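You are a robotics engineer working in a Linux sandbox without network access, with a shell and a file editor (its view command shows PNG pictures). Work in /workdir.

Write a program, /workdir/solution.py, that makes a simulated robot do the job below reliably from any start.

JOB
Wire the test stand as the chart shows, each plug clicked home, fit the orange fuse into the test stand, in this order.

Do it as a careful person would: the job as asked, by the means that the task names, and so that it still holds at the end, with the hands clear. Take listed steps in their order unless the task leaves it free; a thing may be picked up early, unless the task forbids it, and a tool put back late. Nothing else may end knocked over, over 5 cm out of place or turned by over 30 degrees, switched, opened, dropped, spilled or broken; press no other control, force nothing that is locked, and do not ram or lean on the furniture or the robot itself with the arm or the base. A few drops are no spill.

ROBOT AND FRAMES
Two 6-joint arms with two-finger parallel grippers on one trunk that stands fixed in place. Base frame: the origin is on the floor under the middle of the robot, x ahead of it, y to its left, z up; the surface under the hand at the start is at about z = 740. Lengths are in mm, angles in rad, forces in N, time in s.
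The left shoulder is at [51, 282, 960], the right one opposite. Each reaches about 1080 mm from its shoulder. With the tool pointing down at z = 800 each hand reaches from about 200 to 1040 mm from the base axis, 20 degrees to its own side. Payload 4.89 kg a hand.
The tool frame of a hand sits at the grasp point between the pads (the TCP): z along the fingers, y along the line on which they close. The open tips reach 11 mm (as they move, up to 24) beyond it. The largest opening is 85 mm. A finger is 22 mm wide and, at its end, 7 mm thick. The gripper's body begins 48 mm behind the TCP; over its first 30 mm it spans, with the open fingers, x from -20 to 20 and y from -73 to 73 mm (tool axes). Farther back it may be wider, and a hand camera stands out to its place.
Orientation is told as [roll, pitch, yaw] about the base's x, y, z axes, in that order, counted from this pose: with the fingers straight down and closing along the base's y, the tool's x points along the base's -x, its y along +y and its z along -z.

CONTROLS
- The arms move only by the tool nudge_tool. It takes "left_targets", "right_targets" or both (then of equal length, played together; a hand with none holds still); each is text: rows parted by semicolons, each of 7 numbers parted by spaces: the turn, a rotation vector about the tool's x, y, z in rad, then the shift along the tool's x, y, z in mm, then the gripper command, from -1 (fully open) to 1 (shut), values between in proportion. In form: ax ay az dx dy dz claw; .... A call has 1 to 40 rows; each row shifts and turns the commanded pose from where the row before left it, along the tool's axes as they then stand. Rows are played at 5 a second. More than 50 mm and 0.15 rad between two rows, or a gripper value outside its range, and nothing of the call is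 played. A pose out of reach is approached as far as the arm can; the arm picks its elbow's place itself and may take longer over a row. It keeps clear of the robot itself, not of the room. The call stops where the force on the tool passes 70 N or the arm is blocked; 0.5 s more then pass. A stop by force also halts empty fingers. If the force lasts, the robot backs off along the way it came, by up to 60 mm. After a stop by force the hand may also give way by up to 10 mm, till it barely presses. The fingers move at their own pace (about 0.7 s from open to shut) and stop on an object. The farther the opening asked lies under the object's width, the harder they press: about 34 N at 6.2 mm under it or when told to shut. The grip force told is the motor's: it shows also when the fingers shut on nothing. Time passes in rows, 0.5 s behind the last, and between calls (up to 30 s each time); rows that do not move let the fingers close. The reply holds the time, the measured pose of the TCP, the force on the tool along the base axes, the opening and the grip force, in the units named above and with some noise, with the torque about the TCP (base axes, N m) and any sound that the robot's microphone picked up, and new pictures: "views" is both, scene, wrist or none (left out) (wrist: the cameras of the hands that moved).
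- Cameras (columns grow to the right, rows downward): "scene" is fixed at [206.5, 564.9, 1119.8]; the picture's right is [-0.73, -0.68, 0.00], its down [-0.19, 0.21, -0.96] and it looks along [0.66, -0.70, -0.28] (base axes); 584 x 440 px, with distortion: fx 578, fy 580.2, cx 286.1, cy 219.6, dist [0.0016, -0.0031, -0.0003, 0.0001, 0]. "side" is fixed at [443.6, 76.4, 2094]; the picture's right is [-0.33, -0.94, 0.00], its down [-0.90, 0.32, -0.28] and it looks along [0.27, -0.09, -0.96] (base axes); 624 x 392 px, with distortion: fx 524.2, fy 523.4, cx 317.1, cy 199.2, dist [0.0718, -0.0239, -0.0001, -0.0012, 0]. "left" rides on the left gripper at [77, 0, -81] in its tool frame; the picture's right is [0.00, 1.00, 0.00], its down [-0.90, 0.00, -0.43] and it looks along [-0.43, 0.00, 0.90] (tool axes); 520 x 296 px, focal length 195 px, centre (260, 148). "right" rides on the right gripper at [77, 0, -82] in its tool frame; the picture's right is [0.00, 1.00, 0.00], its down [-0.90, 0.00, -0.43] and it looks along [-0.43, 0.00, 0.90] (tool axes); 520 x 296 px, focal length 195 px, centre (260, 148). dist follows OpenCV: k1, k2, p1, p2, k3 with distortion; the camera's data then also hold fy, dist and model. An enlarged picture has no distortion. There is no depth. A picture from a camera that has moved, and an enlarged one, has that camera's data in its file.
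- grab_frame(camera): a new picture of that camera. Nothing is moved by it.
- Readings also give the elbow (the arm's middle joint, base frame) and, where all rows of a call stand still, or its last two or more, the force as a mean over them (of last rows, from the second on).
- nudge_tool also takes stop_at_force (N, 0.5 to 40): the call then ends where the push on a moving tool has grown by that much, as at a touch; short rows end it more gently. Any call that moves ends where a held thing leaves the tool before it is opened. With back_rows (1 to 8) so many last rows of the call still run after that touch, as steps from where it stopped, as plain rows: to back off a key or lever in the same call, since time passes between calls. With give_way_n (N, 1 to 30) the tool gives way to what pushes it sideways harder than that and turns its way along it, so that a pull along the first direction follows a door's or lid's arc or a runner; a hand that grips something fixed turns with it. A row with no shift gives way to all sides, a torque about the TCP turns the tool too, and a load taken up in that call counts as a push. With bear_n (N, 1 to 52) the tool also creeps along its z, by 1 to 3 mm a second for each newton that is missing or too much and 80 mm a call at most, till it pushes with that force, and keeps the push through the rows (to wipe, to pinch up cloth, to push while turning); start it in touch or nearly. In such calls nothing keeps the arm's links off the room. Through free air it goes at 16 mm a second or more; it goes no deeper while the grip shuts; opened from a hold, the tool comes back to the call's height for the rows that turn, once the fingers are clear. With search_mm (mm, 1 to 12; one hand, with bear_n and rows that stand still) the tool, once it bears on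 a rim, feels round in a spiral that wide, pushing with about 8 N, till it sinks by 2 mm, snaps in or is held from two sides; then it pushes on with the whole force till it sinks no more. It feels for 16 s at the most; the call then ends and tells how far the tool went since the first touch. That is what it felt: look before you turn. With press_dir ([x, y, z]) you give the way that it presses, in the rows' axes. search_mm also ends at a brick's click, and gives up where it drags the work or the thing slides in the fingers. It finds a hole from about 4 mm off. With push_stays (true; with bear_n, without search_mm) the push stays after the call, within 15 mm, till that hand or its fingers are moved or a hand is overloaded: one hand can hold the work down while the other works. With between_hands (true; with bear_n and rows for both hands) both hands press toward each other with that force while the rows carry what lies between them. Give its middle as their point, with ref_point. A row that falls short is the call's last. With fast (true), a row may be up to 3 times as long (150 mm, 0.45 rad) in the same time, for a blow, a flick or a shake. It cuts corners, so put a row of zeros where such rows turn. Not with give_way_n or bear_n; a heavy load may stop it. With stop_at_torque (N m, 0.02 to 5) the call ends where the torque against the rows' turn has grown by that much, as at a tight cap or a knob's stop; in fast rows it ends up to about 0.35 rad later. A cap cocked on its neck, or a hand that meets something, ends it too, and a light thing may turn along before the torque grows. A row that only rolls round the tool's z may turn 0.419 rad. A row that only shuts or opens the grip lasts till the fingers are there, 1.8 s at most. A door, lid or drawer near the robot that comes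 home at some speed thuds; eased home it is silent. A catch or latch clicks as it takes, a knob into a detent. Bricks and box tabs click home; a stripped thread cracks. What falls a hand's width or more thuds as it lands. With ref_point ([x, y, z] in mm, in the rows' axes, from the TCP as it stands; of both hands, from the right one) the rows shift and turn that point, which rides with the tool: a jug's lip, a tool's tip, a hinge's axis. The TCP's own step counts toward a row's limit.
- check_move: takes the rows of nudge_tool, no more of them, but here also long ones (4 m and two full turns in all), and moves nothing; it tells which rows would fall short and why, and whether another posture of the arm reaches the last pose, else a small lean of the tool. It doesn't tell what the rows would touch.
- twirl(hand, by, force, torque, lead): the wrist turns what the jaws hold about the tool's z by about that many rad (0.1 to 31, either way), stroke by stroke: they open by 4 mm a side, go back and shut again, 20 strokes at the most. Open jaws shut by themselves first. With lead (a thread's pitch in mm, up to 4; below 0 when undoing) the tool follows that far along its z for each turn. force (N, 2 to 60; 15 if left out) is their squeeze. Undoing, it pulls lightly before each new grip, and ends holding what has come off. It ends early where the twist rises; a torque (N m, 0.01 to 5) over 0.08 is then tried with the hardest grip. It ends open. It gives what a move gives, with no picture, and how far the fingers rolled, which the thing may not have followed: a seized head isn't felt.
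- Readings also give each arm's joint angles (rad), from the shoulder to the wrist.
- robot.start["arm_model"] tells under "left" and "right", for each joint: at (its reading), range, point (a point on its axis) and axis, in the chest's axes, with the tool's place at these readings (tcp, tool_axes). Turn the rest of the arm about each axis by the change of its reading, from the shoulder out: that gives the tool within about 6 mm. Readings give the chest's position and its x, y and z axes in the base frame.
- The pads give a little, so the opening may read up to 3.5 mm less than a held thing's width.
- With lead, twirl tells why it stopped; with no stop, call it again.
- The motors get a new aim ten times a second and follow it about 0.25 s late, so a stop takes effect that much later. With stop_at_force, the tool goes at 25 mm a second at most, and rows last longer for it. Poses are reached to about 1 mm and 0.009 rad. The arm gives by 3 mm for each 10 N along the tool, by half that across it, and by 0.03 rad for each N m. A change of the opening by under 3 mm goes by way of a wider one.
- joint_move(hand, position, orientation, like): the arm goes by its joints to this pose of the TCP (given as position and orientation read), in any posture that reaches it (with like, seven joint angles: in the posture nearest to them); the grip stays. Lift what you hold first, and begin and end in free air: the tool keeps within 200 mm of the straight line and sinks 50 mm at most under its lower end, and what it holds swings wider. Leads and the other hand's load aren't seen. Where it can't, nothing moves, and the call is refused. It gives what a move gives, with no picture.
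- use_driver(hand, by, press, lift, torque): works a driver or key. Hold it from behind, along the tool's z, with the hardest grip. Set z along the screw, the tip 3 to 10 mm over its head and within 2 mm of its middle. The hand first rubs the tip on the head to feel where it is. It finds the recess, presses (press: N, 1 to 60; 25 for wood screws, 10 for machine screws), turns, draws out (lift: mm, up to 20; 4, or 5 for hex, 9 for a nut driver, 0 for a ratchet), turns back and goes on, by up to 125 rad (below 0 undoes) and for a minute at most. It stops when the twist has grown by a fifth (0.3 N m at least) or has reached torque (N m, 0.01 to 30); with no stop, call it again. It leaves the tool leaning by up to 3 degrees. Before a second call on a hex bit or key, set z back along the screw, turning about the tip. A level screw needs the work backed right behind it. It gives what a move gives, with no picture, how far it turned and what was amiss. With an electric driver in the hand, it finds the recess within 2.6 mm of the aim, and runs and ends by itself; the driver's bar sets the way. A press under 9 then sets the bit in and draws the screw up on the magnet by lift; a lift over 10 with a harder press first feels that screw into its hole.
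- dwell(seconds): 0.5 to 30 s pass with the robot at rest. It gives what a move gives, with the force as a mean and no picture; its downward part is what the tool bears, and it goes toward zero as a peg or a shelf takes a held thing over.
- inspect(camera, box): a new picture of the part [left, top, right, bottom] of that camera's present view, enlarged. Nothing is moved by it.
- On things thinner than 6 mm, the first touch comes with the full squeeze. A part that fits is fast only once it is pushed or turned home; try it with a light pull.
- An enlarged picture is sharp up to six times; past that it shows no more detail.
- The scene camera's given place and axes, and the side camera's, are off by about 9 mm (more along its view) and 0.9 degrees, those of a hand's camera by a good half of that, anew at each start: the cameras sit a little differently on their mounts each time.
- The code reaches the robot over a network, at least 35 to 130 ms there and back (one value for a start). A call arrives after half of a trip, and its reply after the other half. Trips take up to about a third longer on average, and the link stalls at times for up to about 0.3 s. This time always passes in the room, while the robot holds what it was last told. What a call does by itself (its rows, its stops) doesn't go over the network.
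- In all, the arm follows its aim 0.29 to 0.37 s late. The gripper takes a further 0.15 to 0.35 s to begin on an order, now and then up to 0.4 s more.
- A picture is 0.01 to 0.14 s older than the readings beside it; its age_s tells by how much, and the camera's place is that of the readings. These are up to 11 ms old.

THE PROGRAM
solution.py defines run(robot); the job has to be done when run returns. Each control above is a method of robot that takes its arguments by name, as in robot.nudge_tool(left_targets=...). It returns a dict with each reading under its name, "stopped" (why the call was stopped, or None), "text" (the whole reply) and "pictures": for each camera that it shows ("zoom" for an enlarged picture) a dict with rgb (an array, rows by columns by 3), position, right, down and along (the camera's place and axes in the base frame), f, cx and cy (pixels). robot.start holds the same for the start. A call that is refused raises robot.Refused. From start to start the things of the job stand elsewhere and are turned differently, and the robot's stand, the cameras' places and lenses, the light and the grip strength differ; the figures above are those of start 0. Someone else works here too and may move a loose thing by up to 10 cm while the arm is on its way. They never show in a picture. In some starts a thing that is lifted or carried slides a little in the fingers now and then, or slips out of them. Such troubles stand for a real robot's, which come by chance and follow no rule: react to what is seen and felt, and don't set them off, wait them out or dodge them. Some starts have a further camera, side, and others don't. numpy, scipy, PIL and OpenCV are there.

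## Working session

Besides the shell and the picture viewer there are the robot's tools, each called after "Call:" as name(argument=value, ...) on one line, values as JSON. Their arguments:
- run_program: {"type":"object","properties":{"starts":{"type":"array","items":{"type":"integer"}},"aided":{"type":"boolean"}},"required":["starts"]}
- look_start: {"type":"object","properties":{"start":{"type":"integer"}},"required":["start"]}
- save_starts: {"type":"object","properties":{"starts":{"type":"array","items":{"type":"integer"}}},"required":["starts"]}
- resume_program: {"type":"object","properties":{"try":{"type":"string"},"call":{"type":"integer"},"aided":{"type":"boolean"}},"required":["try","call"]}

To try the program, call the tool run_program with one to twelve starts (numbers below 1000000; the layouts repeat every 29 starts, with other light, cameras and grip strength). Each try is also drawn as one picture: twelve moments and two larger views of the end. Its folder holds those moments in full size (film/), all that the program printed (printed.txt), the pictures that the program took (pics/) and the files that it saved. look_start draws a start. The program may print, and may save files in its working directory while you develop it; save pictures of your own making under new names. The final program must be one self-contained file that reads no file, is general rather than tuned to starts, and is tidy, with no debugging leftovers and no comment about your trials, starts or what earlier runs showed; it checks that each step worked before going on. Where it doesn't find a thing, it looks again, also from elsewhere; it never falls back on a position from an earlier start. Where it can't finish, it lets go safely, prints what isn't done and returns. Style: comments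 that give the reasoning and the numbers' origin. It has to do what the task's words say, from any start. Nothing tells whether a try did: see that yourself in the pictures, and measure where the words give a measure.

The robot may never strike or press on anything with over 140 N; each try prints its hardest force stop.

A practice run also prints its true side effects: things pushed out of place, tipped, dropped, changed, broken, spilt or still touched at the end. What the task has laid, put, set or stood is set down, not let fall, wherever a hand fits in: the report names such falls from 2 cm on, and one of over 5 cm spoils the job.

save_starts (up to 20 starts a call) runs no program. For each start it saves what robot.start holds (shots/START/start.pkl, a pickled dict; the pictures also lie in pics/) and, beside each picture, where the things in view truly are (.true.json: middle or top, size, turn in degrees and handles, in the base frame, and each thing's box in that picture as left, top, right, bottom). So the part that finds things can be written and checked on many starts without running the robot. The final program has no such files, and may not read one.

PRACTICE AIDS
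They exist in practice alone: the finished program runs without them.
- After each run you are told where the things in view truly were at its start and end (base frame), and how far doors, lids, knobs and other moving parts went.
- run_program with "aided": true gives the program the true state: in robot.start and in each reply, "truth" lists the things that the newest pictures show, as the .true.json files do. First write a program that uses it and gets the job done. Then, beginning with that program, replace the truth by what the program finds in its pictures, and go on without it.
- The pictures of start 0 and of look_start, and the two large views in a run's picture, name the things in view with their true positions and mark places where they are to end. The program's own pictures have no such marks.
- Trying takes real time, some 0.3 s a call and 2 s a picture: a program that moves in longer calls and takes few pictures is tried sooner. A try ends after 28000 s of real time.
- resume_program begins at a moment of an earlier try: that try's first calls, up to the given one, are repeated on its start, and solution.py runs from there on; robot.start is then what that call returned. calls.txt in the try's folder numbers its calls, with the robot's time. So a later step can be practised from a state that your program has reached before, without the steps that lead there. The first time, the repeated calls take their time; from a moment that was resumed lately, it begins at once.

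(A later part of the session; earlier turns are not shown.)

```bash
cd /workdir && cat src/6_job.py
```

```text
# ---- The job -----------------------------------------------------------------------------------
CARRY = 75.0                 # a carried plug's height: above the fitted ones, yet dragging little
HOIST = 380.0                # a lead is 450 long: held this high, it hangs free but for its end
LET_GO = 12.0                # opening beyond a thing's width to leave it; sockets are 42 apart
ROOMY = 6.0                  # more room than this round the fingers makes a grip no better
GIVE = 0.3                   # mm by which the arm yields to each newton
ATTEMPTS = 5
BATTERY = (36, 182, 72)      # where the stand is gripped: the battery is 72 mm deep
FUSE_SPOT = (-130, 490, 0)   # left of where the leads are dragged
# These views cover the table from its front edge, up to 275 mm before the stand, to the chart.
SURVEY_SPOTS = [(-145, 300), (-145, -30), (-145, -310), (50, 400), (-145, 520), (50, 80),
                (50, -310)]
# held: the thing's pose in the tool frame; origin: its pose on the table when it was taken
Load = namedtuple("Load", "hand thing held origin")


class Job:
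    def __init__(self, robot):
        self.robot = robot
        self.hands = self.left, self.right = Hand(robot, "left"), Hand(robot, "right")
        self.active = None
        self.load = None
        self.stand = level(0, (850, -70, NOMINAL_TABLE))    # only to aim the first look
        self.wall = -550.0                      # its y in the stand frame; cautious till it is seen
        self.filled = {}                        # the plugs that are in, by socket
        self.fuse_clear = self.fuse_in = False
        self.board_place = None                 # where the fuse board lay at first
        self.last_seen = {}                     # by colour: where to look first
        # Colours of leads: looked over; under the stand; to be hoisted and laid anew.
        self.looked_over, self.caught, self.tangled = set(), set(), set()
        self.bad_grips = []                     # tool poses at which a grip has failed
        self.setbacks = 0

    @property
    def table(self):
        return self.stand[2, 3]

    @property
    def yaw(self):
        return heading(self.stand[:3, 0])

    def on_stand(self, frame):
        return to_local(self.stand, frame[:3, 3])

    # -- Getting about --
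    def off_wall(self, hand, frame):
        """Room between wall and wrist joint, less the joint's housing and the door frame."""
        return to_local(self.stand, hand.posture(frame)[2])[1] - self.wall - 95

    def spare_reach(self, hand, frame):
        """mm of reach to spare at a tool pose; below 0 also at the joint's stop or the wall."""
        spare, spin, _ = hand.posture(frame)
        downward = frame[2, 2] < -0.5
        if abs(spin) < hand.spin_limit - 8 and self.off_wall(hand, frame) > 0 and downward:
            return spare
        return -1.0

    def over(self, frame, height=TRAVEL):
        return shifted(frame, UP * max(0.0, self.table + height - frame[2, 3]))

    def travel(self, hand, goal):
        """Take the empty hand to a pose, by a way that is above everything on the table."""
        if self.active is not hand:
            self.park()
            self.active = hand
        if not hand.move(self.over(hand.pose), self.over(goal), goal, rest=SETTLE):
            raise Setback(f"the {hand.name} arm was stopped: {hand.stopped}")

    def park(self):
        """Draw back the arm that was at work (at first, both), so that the other has room."""
        for hand in self.hands if self.active is None else [self.active]:
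            hand.move(self.over(hand.pose), tool_pose((450, 300 * hand.side, self.table + 280)))

    def view_from(self, hand, target, camera_offset, yaw=0.0, roll=0.0):
        """Bring the camera to an offset from the target, or as near to that as the arm reaches."""
        hand.width = WIDEST
        camera_at = target + camera_offset
        room = self.off_wall(hand, hand.aim(camera_at, target, yaw, roll))
        camera_at = camera_at + self.stand[:3, 1] * max(0.0, 20 - room)
        back = unit((hand.base - camera_at) * [1, 1, 0])
        for retreat in range(0, 500, 10):
            frame = self.over(hand.aim(camera_at + retreat * back, target, yaw, roll))
            if self.spare_reach(hand, frame) > 15:
                return self.travel(hand, frame)
        raise Setback("no view in reach")

    def nearer_hand(self, point):
        return min(self.hands, key=lambda hand: np.linalg.norm(hand.base - point)
                   - 60 * (hand is self.active))

    # -- The stand --
    def find_stand(self):
        """Look for the row of sockets, be they open or filled."""
        for hand, aside in ((self.left, 0), (self.right, -150), (self.left, 150)):
            guess = level(0, self.stand[:3, 3] + (0, aside, 0))
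            middle = to_world(guess, (0, 70, SOCKET_Z))
            self.view_from(hand, middle, (-260, 0, 190))
            points = []
            for along in (-180, 0, 180):
                view = hand.look(middle + (0, along, 0), 2.5)
                points += list(view.onto_level(find_holes(view, guess, 45), middle[2]))
                for plug in {plug.colour: plug for plug in self.filled.values()}.values():
                    points += [to_world(frame, (plug.half_length, 0, 0)) for frame
                               in detect(plug, [view], [], middle, (150, 400), [middle[2]])]
            found = match_row(np.reshape(points, (-1, 3)), self.table)
            if found is not None:
                self.stand = found
                return
        raise Setback("the test stand was not found")

    def calibrate(self, hand):
        """Fix stand and camera mount together. Only turns between views tell them apart."""
        views = []
        for bearing, rise, roll, along in ((0, 100, 0, 30), (-40, 135, -15, 0), (-10, 175, 20, -30),
                                           (35, 125, -10, 0), (15, 170, -20, 0)):
            yaw = self.yaw + bearing * hand.side
            target = to_world(self.stand, (0, 30 + (70 + along) * hand.side, SOCKET_Z))
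            away = to_world(level(yaw), (-np.sqrt(215 ** 2 - rise ** 2), 0, rise))
            self.view_from(hand, target, away, yaw, roll * hand.side)
            views.append(hand.look(target, 2.2))
        for slack in (32, 14, 6):       # two uncalibrated cameras may differ by 25 mm
            sightings = [(view, *pair_holes(view, self.stand, slack)) for view in views]
            if sum(len(points) for _, points, _ in sightings) < 12:
                raise Setback("too few sockets were seen to calibrate the camera")
            self.stand, hand.fix, miss = adjust(self.stand, sightings)
            for view in views:
                view.frame = view.told @ hand.fix
        if miss > 1:
            raise Setback("the views of the sockets don't agree")

    def find_wall(self):
        """The table ends at a wall on the right, which the right hand's first picture shows."""
        view = View(self.robot.start["pictures"]["right"], self.right.fix, self.right.gains)
        ys = np.arange(self.wall - 90, self.wall + 1, 2)
        strip = to_world(self.stand, grid(np.arange(-210, -130, 5), ys, [0])[:, :, 0])
        green = np.median(view.sample(view.share("table"), strip), axis=0) > 0.5
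        if green.any():
            self.wall = ys[green.argmax()]

    def track_stand(self, hand, y):
        """See where the stand is now, with the arm that will work there: arms differ by 1 mm."""
        target = to_world(self.stand, (0, y, SOCKET_Z))
        near = [name for name in SOCKETS.keys() - self.filled if abs(SOCKETS[name] - y) < 130]
        for aside in (0, 70, -70):
            self.view_from(hand, target, to_world(level(self.yaw), (-190, aside, 150)), self.yaw)
            view = hand.look(target, 1.8)
            points, pixels = pair_holes(view, self.stand, 12)
            if len(points) > len(near) / 2:
                break
        else:
            self.find_stand()
            raise Setback("the stand was not where it had been")

        def moved(x):
            return self.stand @ level(x[2], (*x[:2], 0))

        def misses(x):
            return (view.project(to_world(moved(x), points)) - pixels).ravel()

        # The weak pull toward the last pose only decides what one or two holes leave open.
        x = least_squares(lambda x: np.r_[misses(x), x * (0.05, 0.05, 0.3)], np.zeros(3),
                          loss="soft_l1", f_scale=0.5).x
        debug("track", hand.name, len(points), x)
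        self.stand = moved(x)

    def home(self, thing):
        """The thing's pose when it is fitted."""
        if isinstance(thing, Plug):
            return self.stand @ pose(at=(-thing.half_length, SOCKETS[thing.socket], SOCKET_Z))
        return self.stand @ offset([*(HOLDER + thing.half_length * UP), 0, -90, 0]) @ level(180)

    # -- Planning --
    def boxes(self):
        """Stand and fitted plugs, in the stand frame."""
        return STAND_BOXES + [((-40, SOCKETS[name] - 8, SOCKET_Z - 8),
                               (0, SOCKETS[name] + 8, SOCKET_Z + 8)) for name in self.filled]

    def solids(self):
        return [to_world(self.stand, corners(*box)) for box in self.boxes()]

    def clearance(self, thing, tool, opening):
        """The hand's least distance from stand and chart, less a margin; below 0 in the table."""
        points = to_local(self.stand, to_world(tool, hand_edges(opening, tip_length(thing.width))))
        if points[:, 2].min() < 0.4:
            return -np.inf
        # The chart's place is not measured, so it is taken to be near, unless that has led nowhere.
        leeway = (min(60, 20 * self.setbacks), 0, 0)
        fixed = self.boxes() + [np.add(box, leeway) for box in CHART_BOXES]
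        tips = to_world(self.stand, np.vstack([corners(*box) for box in fixed]))
        return min(min(box_distance(points, *box).min() for box in fixed),
                   hand_distance(thing, tool, opening, tips).min()) - 1.5

    def room(self, thing, tool, opening, loose):
        """The hand's distance from loose points; below 0, the more so the more are in its way."""
        distance = hand_distance(thing, tool, opening, loose)
        if distance.min(initial=ROOMY) > 0:
            return distance.min(initial=ROOMY)
        # What lies on the table stops a finger; a cable in the air just swings aside.
        weights = np.where(loose[distance <= 0, 2] < self.table + 18, 1.0, 0.05)
        return -1 - 0.8 * np.sqrt(weights.sum())

    def plan(self, hand, thing, frame, grips, goals, loose=np.zeros((0, 3)), least_room=0.0):
        """The best grip and goal that are in reach and clear at both ends, or None."""
        best = None
        fingertips = corners((-11, -20, 20), (11, 20, 20))
        for grip in sorted(grips, key=lambda grip: grip.cost):
            if best is not None and best.score >= ROOMY - grip.cost:
                break
            tool = frame @ grip.tool
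            reach = min(self.spare_reach(hand, tool), self.spare_reach(hand, backed_off(tool)))
            clearance = self.clearance(thing, tool, grip.opening) if reach >= 8 else 0
            room = self.room(thing, tool, grip.opening, loose) if clearance > 0 else -np.inf
            if room <= least_room:
                continue
            merit = min(room, clearance) - grip.cost
            for bad in self.bad_grips:
                apart = to_world(tool, fingertips) - to_world(bad, fingertips)
                merit -= max(0.0, 8 - np.linalg.norm(apart, axis=1).max())
            for rank, goal in enumerate(goals):
                if best is not None and best.score >= merit - 0.1 * rank:
                    break
                end = goal @ grip.tool
                spare = min(reach, self.spare_reach(hand, end), 30)
                score = merit - 0.1 * (30 - spare) - 0.1 * rank
                if (spare >= 8 and (best is None or score > best.score)
                        and self.clearance(thing, end, grip.span and grip.span + LET_GO) > 0):
                    best = Plan(score, grip, goal)
        return best

    def able_hands(self, thing, frame):
        """The hands that could fit the thing from this pose if nothing loose were near."""
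        plans = {hand: self.plan(hand, thing, frame, fitting_grips(thing), [self.home(thing)])
                 for hand in self.hands}
        return sorted((hand for hand in self.hands if plans[hand]),
                      key=lambda hand: -plans[hand].score - 0.5 * (hand is self.active))

    # -- Looking for things --
    def look(self, hand, target, zoom):
        view = hand.look(target, zoom)
        board, battery = (cover(view, [solid]) for solid in self.solids()[:2])
        view.board = cv2.dilate(board, disc(5 * view.scale(target))) * (1 - battery)
        return view

    def survey(self, spot, aside=0.0):
        """A view from above of 500 x 280 mm of the table."""
        hand = self.nearer_hand(spot)
        self.view_from(hand, spot, (-80, aside, 320))
        return self.look(hand, spot, 1.7)

    def spots(self, colour):
        """Where to look for a thing: where it was last, then all over."""
        spots = [to_world(self.stand, (x, y, 0)) for x, y in SURVEY_SPOTS]
        if colour in self.last_seen:
            spots.insert(0, np.array([*self.last_seen[colour][:2], self.table]))
        return spots

    def find_plugs(self, colour):
        """Rough poses of the loose plugs of a lead."""
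        for aside, spot in product((0, 130, -130), self.spots(colour)):
            found = detect(Plug(colour), [self.survey(spot, aside)], self.solids(), spot,
                           (170, 280), [self.table + Plug.rest_height])
            if found:
                self.last_seen[colour] = np.mean([frame[:3, 3] for frame in found], axis=0)
                return found
        raise NotFound(f"no loose {colour} plug was found")

    def find_fuse(self):
        """The fuse's pose. It takes two views to find: after a fall it may be at any height."""
        for sides, spot in product(((-50, 60), (70, 170), (-170, -70)), self.spots(Fuse.colour)):
            middle = locate_fuse([self.survey(spot, aside) for aside in sides], self.stand, spot,
                                 (170, 280))
            if middle is not None:
                self.last_seen[Fuse.colour] = middle
                return self.examine(self.nearer_hand(middle), Fuse(), pose(at=middle))[0]
        raise NotFound("the orange fuse was not found")

    def find_board(self):
        """The fuse board's pose, from a view that has all of it, or None."""
        board = FuseBoard()
        for spot in self.spots(board.colour):
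            for rough in detect(board, [self.survey(spot)], self.solids(), spot, (170, 280),
                                [self.table + board.rest_height]):
                views = [self.survey(rough[:3, 3])]
                frame, _ = fit(board, views, rough, on_table(rough))
                frame, quality = fit(board, views, frame, on_table(frame))
< truncated lines 286-552 >
...ebug("pushed", to_local(home, self.load_pose()[:3, 3]), hand.force @ home[:3, :3], hand.snapped)
            if on_rim():
                self.bring(rest=1, bear_n=13, search_mm=5,
                           press_dir=list(inward @ hand.pose[:3, :3]))
                debug("searched", to_local(home, self.load_pose()[:3, 3]), hand.force @ home[:3, :3], hand.snapped, hand.stopped)
            if hand.snapped or on_rim():
                break
        if not hand.snapped:
            for _ in range(2):          # the first move partly takes up what the arm has yielded
                self.bring(shifted(self.load_pose(), -inward * (thing.pin + 14 - short())), step=5)
            raise Setback(f"the {thing.name} did not snap home")
        hand.shift(inward * GIVE * min(0, hand.force @ inward))
        self.let_go(hand, thing.width + LET_GO)

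    def set_aside(self, thing, rough, hoist=False):
        """Lay the thing where it is free to be gripped for fitting."""
        wanted = FUSE_SPOT
        if isinstance(thing, Plug):
            wanted = (-110, SOCKETS[thing.socket], 0)
        places = self.free_places(thing, wanted)
        first = self.nearer_hand(rough[:3, 3])
        for hand in sorted(self.hands, key=lambda hand: hand is not first):
            way = self.hoist_way(hand, thing) if hoist else ()
            place = self.take_to_move(hand, thing, rough, places)
            if place is not None:
                return self.lay(place, way)
        raise Setback(f"the fingers have no room round the {thing.name}")

    def fit_in(self, thing, rough):
        """Fit the thing if it can be gripped for that as it lies; tell whether it could."""
        for hand in self.able_hands(thing, rough):
            self.track_stand(hand, self.on_stand(self.home(thing))[1])
            frame, loose = self.examine(hand, thing, rough)
            plan = self.plan(hand, thing, frame, fitting_grips(thing), [self.home(thing)], loose)
            if plan and plan.score > -4:
                debug("plan", hand.name, round(plan.score, 1), tool_angles(plan.grip.tool), plan.grip.tool[:3, 3], plan.grip.opening)
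                self.take(hand, thing, frame, plan.grip)
                self.line_up()
                self.push_home()
                return True
        return False

    def free_lead(self, plug, found):
        """Draw a lead out from under the stand, while the other hand raises that a little."""
        y = np.mean([self.on_stand(frame)[1] for frame in found])
        hand, helper = self.hands if y > BATTERY[1] + 20 else self.hands[::-1]
        # The helper leans to its own side, as far as it must to reach.
        holds = [tool_pose(to_world(self.stand, BATTERY), self.yaw + 90 * helper.side, -tilt)
                 @ pose(at=(0, 0, -tip_length(72))) for tilt in (20, 28, 36, 44)]
        hold = next((hold for hold in holds if self.spare_reach(helper, hold) > 6), None)
        if hold is None:
            self.caught.discard(plug.colour)
            raise Setback("the battery is out of reach")
        # The plug is laid down well aside of where it is raised, for the cable to trail.
        places = self.free_places(plug, (-100, y - 150, 0))
        place = self.take_to_move(hand, plug, min(found, key=lambda f: self.on_stand(f)[0]), places)
        if place is None:
            raise Setback(f"the fingers have no room round the {plug.name}")
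        self.bring(shifted(self.load_pose(), 30 * UP),
                   level(self.yaw, to_world(self.stand, (-150, y, 45))), step=10, stop_at_force=3)
        self.active, helper.width = helper, WIDEST      # so that the loaded hand is not parked
        try:
            self.travel(helper, shifted(hold, 55 * UP))
            if not helper.move(hold, step=5, stop_at_force=6):
                raise Setback("the fingers met something beside the battery")
            helper.grip(0)
            helper.shift(14 * UP, step=3, rest=2)       # the arm yields: the board rises by 3 mm
            debug("lifted", self.on_stand(helper.pose) - self.on_stand(hold), helper.force, helper.opening)
            freed = self.bring(level(self.yaw, to_world(self.stand, (-190, y, 200))), step=10,
                               stop_at_force=9)
            debug("drawn", self.tell(hand.pose), hand.force, hand.stopped)
        finally:
            if helper.width < WIDEST:
                helper.move(hold, step=2)
                helper.grip(WIDEST)
            helper.shift(55 * UP)
            self.park()
            self.active = hand
        if not freed:
            raise Setback(f"the {plug.colour} lead is still caught")
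        self.caught.discard(plug.colour)
        self.set_down(place)

    def put_load_down(self):
        """After a setback, lay what is still held on the table."""
        _, thing, _, origin = self.load
        if isinstance(thing, Fuse):
            return self.lay(origin)
        goal = origin
        unplugged = self.on_stand(origin)[2] > SOCKET_Z - 5
        if isinstance(thing, Plug) and (unplugged or thing.colour not in self.caught):
            spot = to_world(self.stand, (-100, self.on_stand(self.load_pose())[1], 0))
            goal = lying(thing, spot, self.yaw)
        self.bring(self.over(self.load_pose(), CARRY), self.over(goal, CARRY), step=10,
                   stop_at_force=7)
        self.set_down(goal)

    def sits_home(self, thing):
        """Look at a fitted thing and push it again if it stands out. False if it is gone."""
        home = self.home(thing)
        hand = self.nearer_hand(home[:3, 3])
        away = (-130, 0, 160) if isinstance(thing, Plug) else (-170, 0, 110)
        self.view_from(hand, home[:3, 3], to_world(level(self.yaw), away), self.yaw)
        view = self.look(hand, home[:3, 3], 3.5)
        frame, quality = fit(thing, [view], home, (4, 1, 0.1, 0.01, 0.5, 1))
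        debug("gap", thing.name, to_local(home, frame[:3, 3]), round(quality, 2), self.error(thing, frame))
        if quality < 0.5:
            # A cable may hide a plug, so only the sight of its open socket counts against it.
            return (isinstance(thing, Plug)
                    and SOCKETS[thing.socket] not in pair_holes(view, self.stand, 5)[0][:, 1])
        if to_local(home, frame[:3, 3])[0] < -5:        # far from the open sockets it errs by 3 mm
            self.grip_fitted(hand, thing, frame)
            self.push_home()
        return True

    # -- The steps; each tells whether it is done --
    def get_bearings(self):
        self.find_stand()
        for hand in self.right, self.left:
            self.calibrate(hand)
        self.find_wall()
        debug("wall", self.wall)
        self.board_place = self.find_board()
        debug("board", self.board_place is not None and self.tell(self.board_place))
        return True

    def clear_fuse(self):
        """Have the fuse lie out of the leads' way, so that none drags it off or buries it."""
        rough = self.find_fuse()
        x, y, _ = self.on_stand(rough)
        if x < 20 and y < 440:
            self.set_aside(Fuse(), rough)
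        return True

    def look_over(self, colour, found):
        """Note whether a lead runs under the stand, or would get wound round another lead."""
        view = self.survey(np.mean([to_world(frame, (-80, 0, 0)) for frame in found], axis=0))
        self.looked_over.add(colour)
        if runs_under(view, colour, found, self.solids()[:len(STAND_BOXES)]):
            self.caught.add(colour)
        ys = [self.on_stand(frame)[1] for frame in found] + [SOCKETS[n] for n in WIRING[colour]]
        if any(min(ys) < SOCKETS[name] < max(ys) for name in self.filled):
            self.tangled.add(colour)
        debug("bend", colour in self.caught, colour in self.tangled)

    def lay_anew(self, colour, found):
        """Hoist a lead by its outer plug, after a setback by the other, and lay it out."""
        rough = sorted(found, key=lambda frame: self.on_stand(frame)[0])[self.setbacks % len(found)]
        socket = min(WIRING[colour], key=lambda name: abs(SOCKETS[name] - self.on_stand(rough)[1]))
        self.set_aside(Plug(colour, socket), rough, hoist=True)
        self.tangled.discard(colour)

    def next_plug(self, colour, found, free):
        """The plug to go in next, with its rough pose."""
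        # The left plug goes to the left socket, so that the lead is not twisted. The farther
        # socket comes first, so that its cable doesn't hang over the other plug.
        to_left = np.cross(UP, sum(frame[:3, 0] for frame in found))
        found = sorted(found, key=lambda frame: -frame[:3, 3] @ to_left)
        options = [(Plug(colour, socket), frame) for socket, frame in zip(free, found)]
        options.sort(key=lambda option: -np.linalg.norm(
            self.home(option[0])[:3, 3] - self.last_seen[colour]))
        debug("options", [(plug.socket, self.tell(frame)) for plug, frame in options])
        return options[self.setbacks // 2 % len(options)]

    def plug_in(self, colour):
        """Put one more plug of a lead into its socket, or bring the lead to where it can be."""
        free = [name for name in WIRING[colour] if name not in self.filled]
        found = self.find_plugs(colour)[:len(free)]
        if len(found) == 2 and colour not in self.looked_over:
            self.look_over(colour, found)
        if len(free) == 2 and colour in self.caught:
            self.free_lead(Plug(colour, free[1]), found)
            return False
        self.caught.discard(colour)
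        if len(free) == 2 and colour in self.tangled and self.setbacks < 2:
            self.lay_anew(colour, found)
            return False
        plug, rough = self.next_plug(colour, found, free)
        if self.fit_in(plug, rough):
            self.filled[plug.socket] = plug
            self.last_seen[colour] = (rough[:3, 3] + to_world(self.home(plug), (-100, 0, 0))) / 2
            return True
        if len(free) == 2:
            self.lay_anew(colour, found)
        else:
            self.set_aside(plug, rough)
        return False

    def fetch_other_end(self, plug):
        """Take a fitted plug out, hoist its lead so that it comes to lie anew, and put it back."""
        home = self.home(plug)
        hand = self.nearer_hand(home[:3, 3])
        way = self.hoist_way(hand, plug, past_edge=True)
        self.track_stand(hand, SOCKETS[plug.socket])
        self.grip_fitted(hand, plug, self.home(plug))
        self.bring(self.home(plug) @ pose(at=(-plug.pin - 15, 0, 0)), step=2)
        self.line_up(way)
        self.push_home()
        self.filled[plug.socket] = plug
        self.last_seen[plug.colour] = way[-1]
        return True

    def check_plugs(self):
        self.track_stand(self.left, 100)
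        for plug in list(self.filled.values()):
            if self.sits_home(plug):
                self.filled[plug.socket] = plug
            else:
                self.filled.pop(plug.socket, None)
        return True

    def fit_fuse(self):
        fuse = Fuse()
        if not self.fuse_in:
            rough = self.find_fuse()
            self.fuse_in = self.fit_in(fuse, rough)
            if not self.fuse_in:
                self.set_aside(fuse, rough)
        self.fuse_in = self.fuse_in and self.sits_home(fuse)
        return self.fuse_in

    def put_board_back(self):
        """The fuse board rides along on a lead that lay under it; it has to end where it was."""
        board, frame, place = FuseBoard(), self.find_board(), self.board_place
        if frame is None:
            raise Setback("the fuse board was not found")
        debug("board", self.tell(frame))
        # Within 20 mm and 12 degrees it is left alone; the task allows 50 and 30.
        apart = np.linalg.inv(place) @ frame
        if np.linalg.norm(apart[:3, 3]) < 20 and abs(apart[1, 0]) < np.sin(np.radians(12)):
            return True
        hand = self.nearer_hand(frame[:3, 3])
        grips = [make_grip(board, level(yaw), tilt, 0, 2.5, 40, 0.1 * abs(tilt))
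                 for yaw, tilt in product((0, 180), (0, 15, -15))]
        plan = self.plan(hand, board, frame, grips, [place])
        if plan is None:
            raise Setback("the fingers have no room round the fuse board")
        self.take(hand, board, frame, plan.grip)
        self.bring(shifted(frame, 4 * UP), shifted(place, 4 * UP), step=4, turn=3, stop_at_force=6)
        self.bring(shifted(self.load_pose(), -6 * UP), step=2, stop_at_force=3)
        self.let_go(hand, plan.grip.opening)
        return False

    def persist(self, step, *arguments, attempts=ATTEMPTS):
        """Repeat a step, each time from a fresh look, till it is done; tell whether it is."""
        self.setbacks = 0
        for _ in range(attempts):
            try:
                if self.load:
                    self.put_load_down()
                if step(*arguments):
                    return True
            except (Setback, self.robot.Refused) as setback:
                self.setbacks += 1
                print(f"Setback: {setback}.")
                debug("SETBACK", setback)
                if isinstance(setback, NotFound):
                    break
        return False

    def open_sockets(self):
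        return [name for names in WIRING.values() for name in names if name not in self.filled]

    def wire(self, colour):
        """Put in both plugs of a lead. If the second can't be had, fetch it with the first."""
        for fetch in False, True:
            fitted = [plug for plug in self.filled.values() if plug.colour == colour]
            if fetch and len(fitted) == 1:
                self.persist(self.fetch_other_end, *fitted, attempts=1)
            while set(WIRING[colour]) - set(self.filled) and self.persist(self.plug_in, colour):
                pass

    def do(self):
        if not self.persist(self.get_bearings, attempts=4):
            return
        # A lead that gives trouble is left till the others are out of its way.
        for _ in range(3):
            for colour in WIRING:
                self.fuse_clear = self.fuse_clear or self.persist(self.clear_fuse)
                self.wire(colour)
            self.persist(self.check_plugs, attempts=3)
            if not self.open_sockets():
                self.persist(self.fit_fuse, attempts=3 * ATTEMPTS)
                return

    def leave(self):
        """Lay down what may still be held, tidy up, clear the hands and tell what is not done."""
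        self.persist(lambda: True, attempts=2)
        if self.board_place is not None and not self.persist(self.put_board_back):
            print("Not done: the fuse board is not back in its place.")
        self.park()
        for name in self.open_sockets():
            print(f"Not done: no plug is in the socket {name}.")
        if not self.fuse_in:
            print("Not done: the orange fuse is not fitted.")


def run(robot):
    job = Job(robot)
    try:
        job.do()
    finally:
        job.leave()
```

```bash
cd /workdir && sed -n 284,555p src/6_job.py
```

```text
                frame, _ = fit(board, views, rough, on_table(rough))
                frame, quality = fit(board, views, frame, on_table(frame))
                debug("holder", round(quality, 2))
                if quality > 0.4:
                    self.last_seen[board.colour] = frame[:3, 3]
                    return right_way_round(board, views, frame)
        return None

    def examine(self, hand, thing, rough):
        """The thing's exact pose and the loose points round it, from three close views."""
        middle = rough[:3, 3]
        x, y, _ = self.on_stand(rough)
        aside = 60 * np.sign(y) * (x > -10)         # beside the stand, look past it
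        aside += (0, 35, -35)[self.setbacks % 3]    # after a setback, from elsewhere
        views = []
        for back, side in ((50, 75), (150, 0), (50, -75)):
            self.view_from(hand, middle, (-back, side + aside, 210))
            views.append(self.look(hand, middle, 2.4))
        if isinstance(thing, Plug):
            heights = self.table + thing.rest_height + np.array([0, 5, 10, 16, 24, 33])
            guesses = sorted(detect(thing, views, self.solids(), middle, (55, 55), heights),
                             key=lambda frame: np.linalg.norm(frame[:2, 3] - middle[:2]))[:1]
        else:
            middle = locate_fuse(views, self.stand, middle, (55, 55))
            guesses = [] if middle is None else orient_fuse(views, middle)
        if not guesses:
            raise Setback(f"the {thing.name} is no longer where it was seen")
        frame, quality = measure(thing, views, guesses, self.table)
        debug("examine", thing.name, self.tell(frame), round(quality, 2), self.error(thing, frame))
        if quality < 0.45:
            raise Setback(f"the {thing.name} was not seen clearly")
        return frame, obstacles(thing, frame, views, self.solids(), self.table)

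    def free_spots(self, wanted):
        """The four best spots of bare table near one that is given in the stand frame."""
        wanted = to_world(self.stand, wanted)
        view = self.survey(wanted)
        cells = grid(wanted[0] + np.arange(-150, 150.0), wanted[1] + np.arange(-220, 220.0),
                     [self.table])[:, :, 0]
        bare = view.sample(masked_share(view, "table", self.solids()), cells) > 0.4
        room = cv2.distanceTransform(np.pad(bare, 1).astype(np.uint8), cv2.DIST_L2, 5)[1:-1, 1:-1]
        cells, room = cells[::15, ::15].reshape(-1, 3), room[::15, ::15].ravel()
        cost = np.linalg.norm(cells - wanted, axis=1) - 5 * np.minimum(room, 55)
        return cells[np.argsort(cost)[:4]]

    def free_places(self, thing, wanted):
        """Poses on such spots from which the thing could be fitted."""
        places = [lying(thing, spot, self.yaw + yaw)
                  for spot in self.free_spots(wanted) for yaw in thing.handy_yaws]
        places = [place for place in places if self.able_hands(thing, place)]
        if not places:
            raise Setback(f"there is no room to lay down the {thing.name}")
        return places

    # -- Handling --
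    def take(self, hand, thing, frame, grip, slack=3.0):
        """Grip the thing, after a last look in case it has been moved meanwhile.

        The fingers may stop short, or close on something thinner, by slack.
        """
        hand.width = grip.opening
        self.bad_grips.append(frame @ grip.tool)        # till it has held
        self.travel(hand, backed_off(frame @ grip.tool))
        seen, quality = fit(thing, [self.look(hand, frame[:3, 3], 3.5)], frame, on_table(frame))
        debug("hover", self.tell(seen), round(quality, 2))
        if quality < 0.4 or np.linalg.norm(seen[:3, 3] - frame[:3, 3]) > 3:
            raise Setback(f"the {thing.name} has moved")
        tool = seen @ grip.tool
        if hand.move(backed_off(tool, 14), step=5, stop_at_force=8):
            hand.move(tool, step=3, stop_at_force=5, rest=1)
        debug("down", to_local(tool, hand.pose[:3, 3]), bool(hand.stopped), hand.force)
        if np.linalg.norm(hand.pose[:3, 3] - tool[:3, 3]) > min(slack, 5):
            hand.move(backed_off(tool))
            raise Setback(f"the fingers met something beside the {thing.name}")
        hand.grip(0)
        debug("grip", hand.opening, hand.force)
        if not max(thing.width - slack, 8) < hand.opening < grip.span + 3:
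            self.let_go(hand, grip.opening)
            raise Setback(f"the fingers did not close on the {thing.name} alone")
        self.bad_grips.pop()
        # The pads have centred the thing and squared it to themselves.
        held = np.linalg.inv(hand.pose) @ seen
        across = np.array([0.0, np.copysign(1, held[1, 1]), 0.0])
        ahead = unit(held[:3, 0] * (1, 0, 1))
        held = pose(np.array([ahead, across, np.cross(ahead, across)]).T, held[:3, 3] * (1, 0, 1))
        self.load = Load(hand, thing, held, seen)

    def take_to_move(self, hand, thing, rough, places):
        """Grip the thing any way that serves to lay it on one of the places; tell which."""
        frame, loose = self.examine(hand, thing, rough)
        resting, grips = settled(thing, frame, self.table), moving_grips(thing)
        standing = isinstance(thing, Fuse) and resting[2, 2] < 0.5
        if standing:
            grips = turning_grips(thing)
            places = places + [place @ offset([0, 0, 0, 180, 0, 0]) for place in places]
        plan = self.plan(hand, thing, resting, grips, places, loose, -np.inf)
        if plan is None and standing and self.tip_over(hand, thing, frame, loose):
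            raise Setback(f"the {thing.name} had to be tipped onto a face first")
        x, y, z = self.on_stand(resting)
        if (plan is None or plan.score < -6) and -65 < x < 0 and abs(y) < 250 and z < 25:
            self.rake(hand, thing, frame)
            raise Setback(f"the {thing.name} had to be drawn off the stand first")
        if plan is None:
            return None
        debug("aside", hand.name, round(plan.score, 1), tool_angles(plan.grip.tool), plan.grip.tool[:3, 3], round(plan.grip.opening), self.tell(plan.goal))
        tool = np.linalg.inv(frame) @ resting @ plan.grip.tool
        self.take(hand, thing, frame, plan.grip._replace(tool=tool), slack=9)
        self.load = Load(hand, thing, np.linalg.inv(plan.grip.tool), resting)
        return plan.goal

    def grip_fitted(self, hand, thing, frame):
        """Grip a thing that is in its socket or holder."""
        plug = self.filled.pop(thing.socket, None)      # it is not in its own way
        try:
            plan = self.plan(hand, thing, frame, fitting_grips(thing), [frame])
            if plan is None:
                raise Setback(f"the fingers have no room round the {thing.name}")
            self.take(hand, thing, frame, plan.grip)
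        finally:
            if plug and not self.load:
                self.filled[plug.socket] = plug

    def rake(self, hand, thing, frame):
        """Draw a thing off the stand's face with shut fingers: behind it, or else on top of it."""
        spot = level(self.yaw, (*frame[:2, 3], self.table + thing.rest_height))
        outward = -55 * self.stand[:3, 0]
        plan = self.plan(hand, thing, spot, raking_grips(thing), [shifted(spot, outward)])
        if plan is None:
            raise Setback(f"the fingers can't get at the {thing.name}")
        tool = spot @ plan.grip.tool
        above = shifted(tool, 15 * UP)
        hand.width = 0
        self.travel(hand, backed_off(above))
        if hand.move(above, step=5, stop_at_force=6):
            on_top = not hand.move(tool, step=2, stop_at_force=3)
            press = dict(bear_n=5, press_dir=list(-UP @ hand.pose[:3, :3])) if on_top else {}
            debug("rake", tool_angles(plan.grip.tool), plan.grip.tool[:3, 3], on_top, hand.pose[2, 3] - tool[2, 3])
            hand.shift(outward, step=3, **press or dict(stop_at_force=10))
            debug("raked", hand.stopped, hand.force)
        hand.move(backed_off(hand.pose), step=20)

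    def tip_over(self, hand, fuse, frame, loose):
        """Push a standing fuse at its top, from the freer side. False if neither has room."""
        top = (*frame[:2, 3], to_world(frame, fuse.whole)[:, 2].max())
        push = pose(at=(24, 0, 0))      # 9 mm to reach a blade, 9 till it tips, and some to spare
        spots = [level(heading(side * frame[:3, 2]), top) for side in (1, -1)]
        plans = [self.plan(hand, fuse, spot, tipping_grips(), [spot @ push], loose, -np.inf)
                 for spot in spots]
        if not any(plans):
            return False
        plan = max(filter(None, plans), key=lambda plan: plan.score)
        tool = plan.goal @ np.linalg.inv(push) @ plan.grip.tool
        self.bad_grips.append(tool)     # should it still stand, the next push is another
        hand.width = 0
        self.travel(hand, backed_off(tool))
        debug("tip", self.tell(plan.goal), tool_angles(plan.grip.tool), round(plan.score, 1))
        if hand.move(tool, step=4, stop_at_force=5):
            hand.move(plan.goal @ plan.grip.tool, step=2, stop_at_force=5)
        hand.move(backed_off(hand.pose), step=20)
        return True

    def let_go(self, hand, opening):
        self.load = None
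        hand.grip(opening)
        hand.move(backed_off(hand.pose), step=20)

    def load_pose(self):
        return self.load.hand.pose @ self.load.held

    def bring(self, *frames, **options):
        """Move what is held through these poses. False if stopped on the way."""
        hand, thing, held, _ = self.load
        arrived = hand.move(*(frame @ np.linalg.inv(held) for frame in frames), **options)
        if hand.opening < 5 or "left the tool" in (hand.stopped or ""):
            debug("stopped", hand.stopped, hand.opening, self.tell(self.load_pose()))
            self.last_seen[thing.colour] = self.load_pose()[:3, 3]
            self.let_go(hand, thing.width + LET_GO)
            raise Setback(f"the {thing.name} slipped out of the fingers")
        return arrived

    def hoist_way(self, hand, plug, past_edge=False):
        """Points to hang a lead from; the last is over bare table on the hand's own side."""
        y = np.clip(SOCKETS[plug.socket] + 280 * hand.side, -300, 330)
        top = self.free_spots((-130, y, 0))[0] + HOIST * UP
        if not past_edge:
            return [top]
        # A plug that hangs off the table would hook under its edge, unless drawn up well outside.
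        return [*to_world(self.stand, [(-330, SOCKETS[plug.socket], z) for z in (250, HOIST + 80)]),
                top + 80 * UP, top]

    def carry(self, goal, hoist=()):
        """Lift the load clear and take it over the goal; a lead, if asked, by a hoisting way."""
        if isinstance(self.load.thing, Fuse):
            return self.carry_fuse(goal)
        hand, plug, held, _ = self.load
        start = backed_off(hand.pose, 20) @ held
        off_face = shifted(start, self.stand[:3, 0] * min(0, -45 - self.on_stand(start)[0]))
        way = [start, self.over(off_face, CARRY)]
        if hoist:
            # Hanging, a lead comes out from under the others and untwists. It hangs 70 mm behind
            # the held plug. It is laid out taut, or its slack may push the other plug off the table.
            way += [pose(goal[:3, :3], point + 70 * goal[:3, 0]) for point in hoist]
            way.append(self.over(goal, 0.7 * HOIST))
        # A free lead drags with under 1 N; it takes 9 N to pull out a plug or shift the stand.
        if not self.bring(*way, self.over(goal, CARRY), step=10, stop_at_force=4):
            self.caught.add(plug.colour)
            raise Setback(f"the {plug.colour} lead caught on something")

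    def carry_fuse(self, goal):
        """Go no higher than the way needs, so that the fuse would not fall far."""
        hand, fuse, held, _ = self.load
        start = backed_off(hand.pose, 20) @ held
        ends = [self.over(frame, 55) @ np.linalg.inv(held) for frame in (start, goal)]
        tools = ends[:1] + hand.way(*ends, step=20, turn=8)
        heights = [next((height for height in (70, 95, 120, 135)
                         if self.clearance(fuse, self.over(tool, height), fuse.width) > 20), 155)
                   for tool in tools]
        self.bring(start, *(self.over(tool, height) @ held for tool, height
                            in zip(tools, maximum_filter1d(heights, 3))), step=25)

    def set_down(self, goal):
        """Lower the load till it touches, and let go."""
        hand, thing = self.load.hand, self.load.thing
        self.bring(shifted(goal, 20 * UP), step=10)
        self.bring(shifted(goal, -3 * UP), step=2, stop_at_force=3)
        self.last_seen[thing.colour] = goal[:3, 3]
        self.let_go(hand, thing.width + LET_GO)

    def lay(self, goal, hoist=()):
        """Come down on a slope, so that a cable trails and doesn't buckle up into the hand."""
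        colour = self.load.thing.colour
        run_up = 45 if colour in WIRING else 0
        self.carry(goal @ pose(at=(-run_up, 0, 0)), hoist)
        self.set_down(goal)
        if hoist:
            self.last_seen[colour] = (goal[:3, 3] + hoist[-1]) / 2

    def line_up(self, hoist=()):
        """Bring the load to just short of its hole, and true to it."""
        home, pin = self.home(self.load.thing), self.load.thing.pin
        far, near = (home @ pose(at=(-pin - gap, 0, 0)) for gap in (14, 4))
        self.carry(far, hoist)
        self.bring(far, step=15)
        debug("far", self.robot.inspect(camera=self.load.hand.name, box=[208, 130, 312, 190]) and self.error(self.load.thing, self.load_pose()))
        # A move ends up to 1 mm off, which is all the play there is; the readings are better.
        for _ in range(4):
            arrived = self.bring(near, step=4, stop_at_force=6, rest=2)
            debug("ready", to_local(home, self.load_pose()[:3, 3]))
            if not arrived or np.linalg.norm(to_local(near, self.load_pose()[:3, 3])[1:]) < 0.35:
                break

    def push_home(self):
        """Push the load in till it snaps, and let go."""
        hand, thing = self.load.hand, self.load.thing
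        home = self.home(thing)
        inward = home[:3, 0]

        def short():
            return -to_local(home, self.load_pose()[:3, 3])[0]

        def on_rim():
            return not hand.snapped and short() > max(5, thing.pin - 4)

        hand.snapped = False
        # A plug snaps in at about 12 N and the fuse at 17; much more slides the stand.
        for force in (14, 20, 26):
            self.bring(shifted(self.load_pose(), inward * (short() + GIVE * force)), step=1.5,
                       stop_at_force=force)
            debug("pushed", to_local(home, self.load_pose()[:3, 3]), hand.force @ home[:3, :3], hand.snapped)
            if on_rim():
                self.bring(rest=1, bear_n=13, search_mm=5,
                           press_dir=list(inward @ hand.pose[:3, :3]))
```

```bash
cd /workdir && cat src/1_model.py src/2_hand.py; cat tr.py; cat sm.sh
```

```text
"""Wire the test stand as its chart shows, then fit the orange fuse.

The row of sockets serves as a target that fixes both the stand's place and the mounts of the
hand cameras. Each plug, and last the fuse, is then measured from three sides, gripped where the
fingers are free and pushed in till it is heard to snap. A last look checks that it sits home.
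What can't be gripped as it lies is first moved to where it can, and a lead that would get wound
round another is hoisted and laid anew. A step that fails is begun again from a fresh look.

Lengths are in mm, forces in N, angles in degrees unless rad is said. Poses are 4 x 4 matrices.
"""
from collections import namedtuple
from functools import lru_cache
from itertools import combinations, product

import cv2
import numpy as np
from scipy.ndimage import maximum_filter1d, uniform_filter
from scipy.optimize import least_squares
from scipy.spatial.transform import Rotation

# ---- The things, as measured in enlarged pictures ----------------------------------------------
# Stand frame: origin on the table under the middle of the socket face, x into the stand,
# y to the left, z up.
NOMINAL_TABLE = 740.0
SOCKETS = {"CHARGE": 203.0, "OUT": 161.0, "AUX": 103.0, "SERVO": 63.0,
           "POWER": 7.0, "SIGNAL": -35.0, "MOTOR": -77.0, "IN": -137.0}
SOCKET_Z = 42.1
HOLES = np.array([[0.0, y, SOCKET_Z] for y in SOCKETS.values()])
HOLDER = np.array([46.2, 182.0, 100.0])      # middle of the slot's mouth; the slot runs along y
STAND_BOXES = [((-3, -235, 0), (122, 235, 16)),         # board
               ((0, 138, 16), (72, 226, 91)),           # battery
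               ((38, 165, 91), (55, 199, 100)),         # fuse holder
               ((0, -163, 16), (90, 124, 70)),          # controller, driver, motor terminal
               ((25, -90, 70), (90, 20, 88)),           # cooling fins
               ((0, -230, 16), (120, -95, 85))]         # motor and its lever
CHART_BOXES = [((160, -300, 0), (400, 310, 100)),       # the chart leans back, behind the stand
               ((210, -300, 0), (400, 310, 290))]
# As printed on the chart, which adds: "Push each plug in till it clicks. The fuse goes in last."
WIRING = {"red": ("OUT", "POWER"), "blue": ("SERVO", "SIGNAL"), "yellow": ("MOTOR", "IN")}
UP = np.array([0.0, 0.0, 1.0])


class Setback(Exception):
    """A step did not work, but may if it is begun again with a fresh look."""


class NotFound(Setback):
    """A thing was looked for all over and from several sides, so it is no use to begin again."""


# ---- Geometry ----------------------------------------------------------------------------------
def pose(turn=np.eye(3), at=(0, 0, 0)):
    result = np.eye(4)
    result[:3, :3], result[:3, 3] = turn, at
    return result


def offset(six):
    """The pose of a shift (mm) and a rotation vector (degrees)."""
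    return pose(Rotation.from_rotvec(np.array(six[3:], float), degrees=True).as_matrix(), six[:3])


def shifted(frame, by):
    return pose(frame[:3, :3], frame[:3, 3] + by)


def to_world(frame, points):
    return np.asarray(points, float) @ frame[:3, :3].T + frame[:3, 3]


def to_local(frame, points):
    return (np.asarray(points, float) - frame[:3, 3]) @ frame[:3, :3]


def unit(vector):
    return vector / np.linalg.norm(vector, axis=-1, keepdims=True)


def wrap(angle):
    return (angle + 180.0) % 360.0 - 180.0


def heading(vector):
    return np.degrees(np.arctan2(vector[1], vector[0]))


def level(yaw, at=(0, 0, 0)):
    return offset([*at, 0, 0, yaw])


FINGERS_DOWN = np.diag([-1.0, 1.0, -1.0])


def tool_pose(at, yaw=0.0, tilt=0.0, roll=0.0):
    """A hand pose. With tilt > 0 the fingers point away from the camera's side, toward yaw."""
    turn = Rotation.from_euler("xyz", [roll, -tilt, yaw], degrees=True).as_matrix()
    return pose(turn @ FINGERS_DOWN, at)


def tool_angles(frame):
    roll, pitch, yaw = Rotation.from_matrix(frame[:3, :3] @ FINGERS_DOWN).as_euler("xyz", True)
    return np.array([yaw, -pitch, roll])


def grid(*axes):
    return np.stack(np.meshgrid(*axes, indexing="ij"), -1)


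def corners(low, high):
    return np.array(list(product(*zip(low, high))), float)


def box_distance(points, low, high):
    """Distance of points from a box along its worst axis; below 0 inside."""
    return np.maximum(np.subtract(low, points), points - np.asarray(high)).max(-1)


# ---- Pictures ----------------------------------------------------------------------------------
PICTURE = np.array([520.0, 296.0])
AIM_ABOVE = 14.0             # targets go this far above the optical axis, clear of the fingers
TABLE_GREEN = np.array([0.69, 1.0, 0.85])       # the table's colour under white light
# Hue, its tolerance, and the saturation half-way between the table's and the thing's own.
# Orange has a wide band: shade and glare both turn it toward yellow, which begins at 46.
COLOURS = {"red": (2, 12, 0.55), "orange": (27, 13, 0.4), "yellow": (52, 12, 0.55),
           "blue": (215, 15, 0.55), "pink": (345, 12, 0.22), "table": (150, 35, 0.17)}
ORANGE_ON_WOOD = (23, 9, 0.58)      # stricter, since the stand's board has nearly that hue


def white_balance(rgb):
    """Channel gains that take out a camera's colour cast, from a picture with much table."""
    red, green, blue = np.moveaxis(np.asarray(rgb, float), -1, 0)
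    table = (red + blue < 1.7 * green) & (green > 25)       # the table has 1.54, any grey 2
    return TABLE_GREEN / np.median(rgb[table] / green[table, None], axis=0)


class View:
    """A picture with its camera. `told` is the camera pose as given, `frame` the corrected one."""

    def __init__(self, picture, fix=np.eye(4), gains=1.0):
        axes = Rotation.from_matrix(np.array([picture[k] for k in ("right", "down", "along")]).T)
        self.told = pose(axes.as_matrix(), picture["position"])
        self.frame = self.told @ fix
        self.f = picture["f"]
        self.centre = np.array([picture["cx"], picture["cy"]]) - 0.5    # pixel middles are whole
        self.rgb = (picture["rgb"] * gains).astype(np.float32)
        self.grey = self.rgb.mean(-1)
        self.board = 0.0                        # 1 where the stand's board is, once that is known

    def share(self, colour):
        """For each pixel, from 0 to 1, how surely it has this colour, in light or shade."""
        smooth = cv2.GaussianBlur(self.rgb, (0, 0), 0.8)
        hue, saturation, value = cv2.split(cv2.cvtColor(smooth, cv2.COLOR_RGB2HSV))
        saturation *= value / (value + 3)           # near black, colour is only grain

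        def likeness(middle, tolerance, least):
            return (np.clip(0.5 + (tolerance - np.abs(wrap(hue - middle))) / 6, 0, 1)
                    * np.clip(0.5 + 2.5 * (saturation / least - 1), 0, 1))

        if colour == "orange":
            return np.where(self.board, likeness(*ORANGE_ON_WOOD), likeness(*COLOURS[colour]))
        return likeness(*COLOURS[colour])

    def project(self, points, frame=None):
        local = to_local(self.frame if frame is None else frame, points)
        return self.centre + self.f * local[..., :2] / np.maximum(local[..., 2:], 1.0)

    def onto_level(self, pixels, z):
        """Where the rays of these pixels meet the height z."""
        flat = (pixels - self.centre) / self.f
        rays = np.concatenate([flat, np.ones_like(flat[..., :1])], -1) @ self.frame[:3, :3].T
        return self.frame[:3, 3] + rays * (z - self.frame[2, 3]) / rays[..., 2:]

    def scale(self, point):
        """Pixels per mm at a point."""
        return self.f / to_local(self.frame, point)[2]

    def sample(self, image, points, outside=0.0):
        return sample(image, self.project(points), outside)


def sample(image, pixels, outside=0.0):
    maps = pixels.reshape(pixels.shape[0], -1, 2).astype(np.float32)
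    values = cv2.remap(image, maps, None, cv2.INTER_LINEAR, borderValue=(outside,) * 3)
    return values.reshape(pixels.shape[:-1] + image.shape[2:])


# ---- An arm with its hand and camera -----------------------------------------------------------
WIDEST = 85.0
TRAVEL = 140.0               # TCP height at which fingers and camera clear the 100 mm stand
MAX_ROWS = 40
SETTLE = 4                   # still rows until the arm has stopped creeping, before a picture


class Hand:
    def __init__(self, robot, name):
        self.robot, self.name = robot, name
        self.side = 1 if name == "left" else -1
        self.width = WIDEST                     # the opening asked for
        self.snapped = False                    # heard since this was last cleared
        self.read(robot.start)
        self.fix = np.eye(4)                    # told camera pose -> true one
        self.gains = white_balance(robot.start["pictures"][name]["rgb"])
        view = View(robot.start["pictures"][name])
        self.mount = np.linalg.inv(self.pose) @ view.told
        self.f = view.f
        self.measure_arm(robot.start["arm_model"][name], robot.start["chest position"])

    def measure_arm(self, model, chest):
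        """Link lengths of this arm, whose shoulder, elbow and first wrist axes are parallel."""
        base, shoulder, _, elbow, wrist1, wrist2, wrist3 = np.array(model["point"]) + chest
        across, toward = np.array(model["axis"][1]), np.array(model["axis"][5])
        self.base = base
        self.long_arm = sum(np.linalg.norm(np.cross(link, across))
                            for link in (elbow - shoulder, wrist1 - elbow))
        self.sideways = (wrist2 - base) @ across
        self.wrist_link = abs((wrist3 - wrist2) @ toward)
        self.tool_link = abs((np.add(model["tcp"], chest) - wrist2) @ np.array(model["axis"][6]))
        self.spin_limit = np.degrees(model["range"][6][1])

    def read(self, reply):
        roll, pitch, yaw = np.degrees(reply[self.name + "_orientation"])
        self.pose = tool_pose(reply[self.name + "_position"], yaw, -pitch, roll)
        self.force = np.array(reply[self.name + "_ft_force"], float)
        self.opening = reply[self.name + "_opening"]
        self.stopped = reply["stopped"] or ("out of reach" in reply["text"] and "out of reach")
        self.snapped |= any(line.startswith("heard") and ("snap" in line or "click" in line)
                            for line in reply["text"].splitlines())

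    def posture(self, frame):
        """For a tool pose: mm of reach to spare, the last joint's angle, the first wrist joint."""
        wrist = frame[:3, 3] - self.tool_link * frame[:3, 2] - self.base
        pan = np.arctan2(wrist[1], wrist[0]) - np.arcsin(self.sideways / np.hypot(*wrist[:2]))
        across = np.array([-np.sin(pan), np.cos(pan), 0.0])
        link = unit(np.cross(frame[:3, 2], across))
        first = wrist - self.wrist_link * link - self.sideways * across
        spin = np.degrees(np.arctan2(-frame[:3, 1] @ link, -frame[:3, 0] @ link))
        return self.long_arm - np.linalg.norm(first), spin, self.base + first

    def angles(self, frame):
        """Yaw, tilt and roll, with the yaw unwrapped so that a turn keeps off the joint's stop."""
        angles, spin = tool_angles(frame), self.posture(frame)[1]
        angles[0] = spin + wrap(angles[0] - spin)
        return angles

    def within_reach(self, frame):
        """The pose, drawn in toward the shoulder as far as the arm needs."""
        inward = unit((self.base - frame[:3, 3]) * (1, 1, 0))
        return shifted(frame, inward * max(0.0, 4 - self.posture(frame)[0]))

    def way(self, start, goal, step, turn):
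        """Evenly spaced tool poses after start, up to the goal."""
        first, final = (np.r_[frame[:3, 3], self.angles(frame)] for frame in (start, goal))
        change = final - first
        count = max(1, np.linalg.norm(change[:3]) / step, np.abs(change[3:]).sum() / turn)
        return [self.within_reach(tool_pose(state[:3], *state[3:]))
                for state in np.linspace(first, final, int(np.ceil(count)) + 1)[1:]]

    def move(self, *waypoints, step=35.0, turn=8.4, rest=0, **options):
        """Go through the waypoints, reckoned from the measured pose. False if stopped."""
        poses = [self.pose]
        for goal in waypoints:
            poses += self.way(poses[-1], goal, step, turn)
        poses += poses[-1:] * rest
        rows = []
        for before, after in zip(poses, poses[1:]):
            change = np.linalg.inv(before) @ after
            row = [*Rotation.from_matrix(change[:3, :3]).as_rotvec(), *change[:3, 3],
                   1.0 - 2.0 * self.width / WIDEST]
            rows.append(" ".join(f"{value:.5f}" for value in row))
        for first in range(0, len(rows), MAX_ROWS):
            targets = {self.name + "_targets": ";".join(rows[first:first + MAX_ROWS])}
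            self.read(self.robot.nudge_tool(**targets, **options))
            if self.stopped:
                return False
        return True

    def shift(self, by, **options):
        return self.move(shifted(self.pose, by), **options)

    def grip(self, width):
        self.width = width
        self.move(rest=1)

    def camera(self):
        return self.pose @ self.mount @ self.fix

    def look(self, target, zoom):
        """An enlarged picture round a point."""
        local = to_local(self.camera(), target)
        size = PICTURE / zoom
        middle = PICTURE / 2 + self.f * local[:2] / max(local[2], 1.0)
        corner = np.clip(middle - size / 2, 0, PICTURE - size)
        box = [int(v) for v in (*corner, *(corner + size))]
        reply = self.robot.inspect(camera=self.name, box=box)
        return View(reply["pictures"]["zoom"], self.fix, self.gains)

    def aim(self, camera_at, target, yaw=0.0, roll=0.0):
        """The tool pose that puts the camera at a place, with the target clear of the fingers."""
        ahead = to_local(level(yaw, camera_at), target)
        built_in = np.degrees(np.arcsin(-self.mount[0, 2]))
        tilt = np.degrees(np.arctan2(ahead[0], -ahead[2])) + AIM_ABOVE - built_in
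        frame = tool_pose((0, 0, 0), yaw, tilt, roll)
        return shifted(frame, camera_at - frame[:3, :3] @ self.mount[:3, 3])


import pickle,sys,numpy as np
np.set_printoptions(suppress=True,linewidth=170)
log=pickle.load(open(sys.argv[1]+'/log.pkl','rb'));col=sys.argv[2];a,b=int(sys.argv[3]),int(sys.argv[4])
st=[t for _,_,r in log for t in r.get('truth') or [] if t['name']=='test stand'][0]
yaw=np.radians(st['yaw']+90);R=np.array([[np.cos(yaw),np.sin(yaw)],[-np.sin(yaw),np.cos(yaw)]])
L=lambda p:(*(R@(np.array(p[:2])-st['centre'][:2])+[59,0]).round().astype(int).tolist(),round(p[2]-740))
last=None
for i,(n,kw,r) in enumerate(log):
    if not a<=i<=b: continue
    if n=='inspect':
        s=[(L(t['centre']),t.get('yaw')) for t in r.get('truth') or [] if t['name'].startswith(col) and 'plug' in t['name']]
        if s and s!=last: print(i,'   sees',s);last=s
    elif n=='nudge_tool':
        h='left' if 'left_targets' in kw else 'right'
        if r[h+'_opening']<16: print(i,h[0],L(r[h+'_position']),round(np.degrees(r[h+'_orientation'][2])),(r['stopped'] or '')[:20])
#!/bin/bash
# summary of a batch
for d in /workdir/runs/$1_start*; do echo "== ${d##*_}: $(grep -h 'gap orange' $d/debug.txt | tail -1 | cut -c17-) $(grep -h 'Not done' $d/printed.txt | tr '\n' ' ')"; grep SETBACK $d/debug.txt | cut -c9-140 | sort | uniq -c; done
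```

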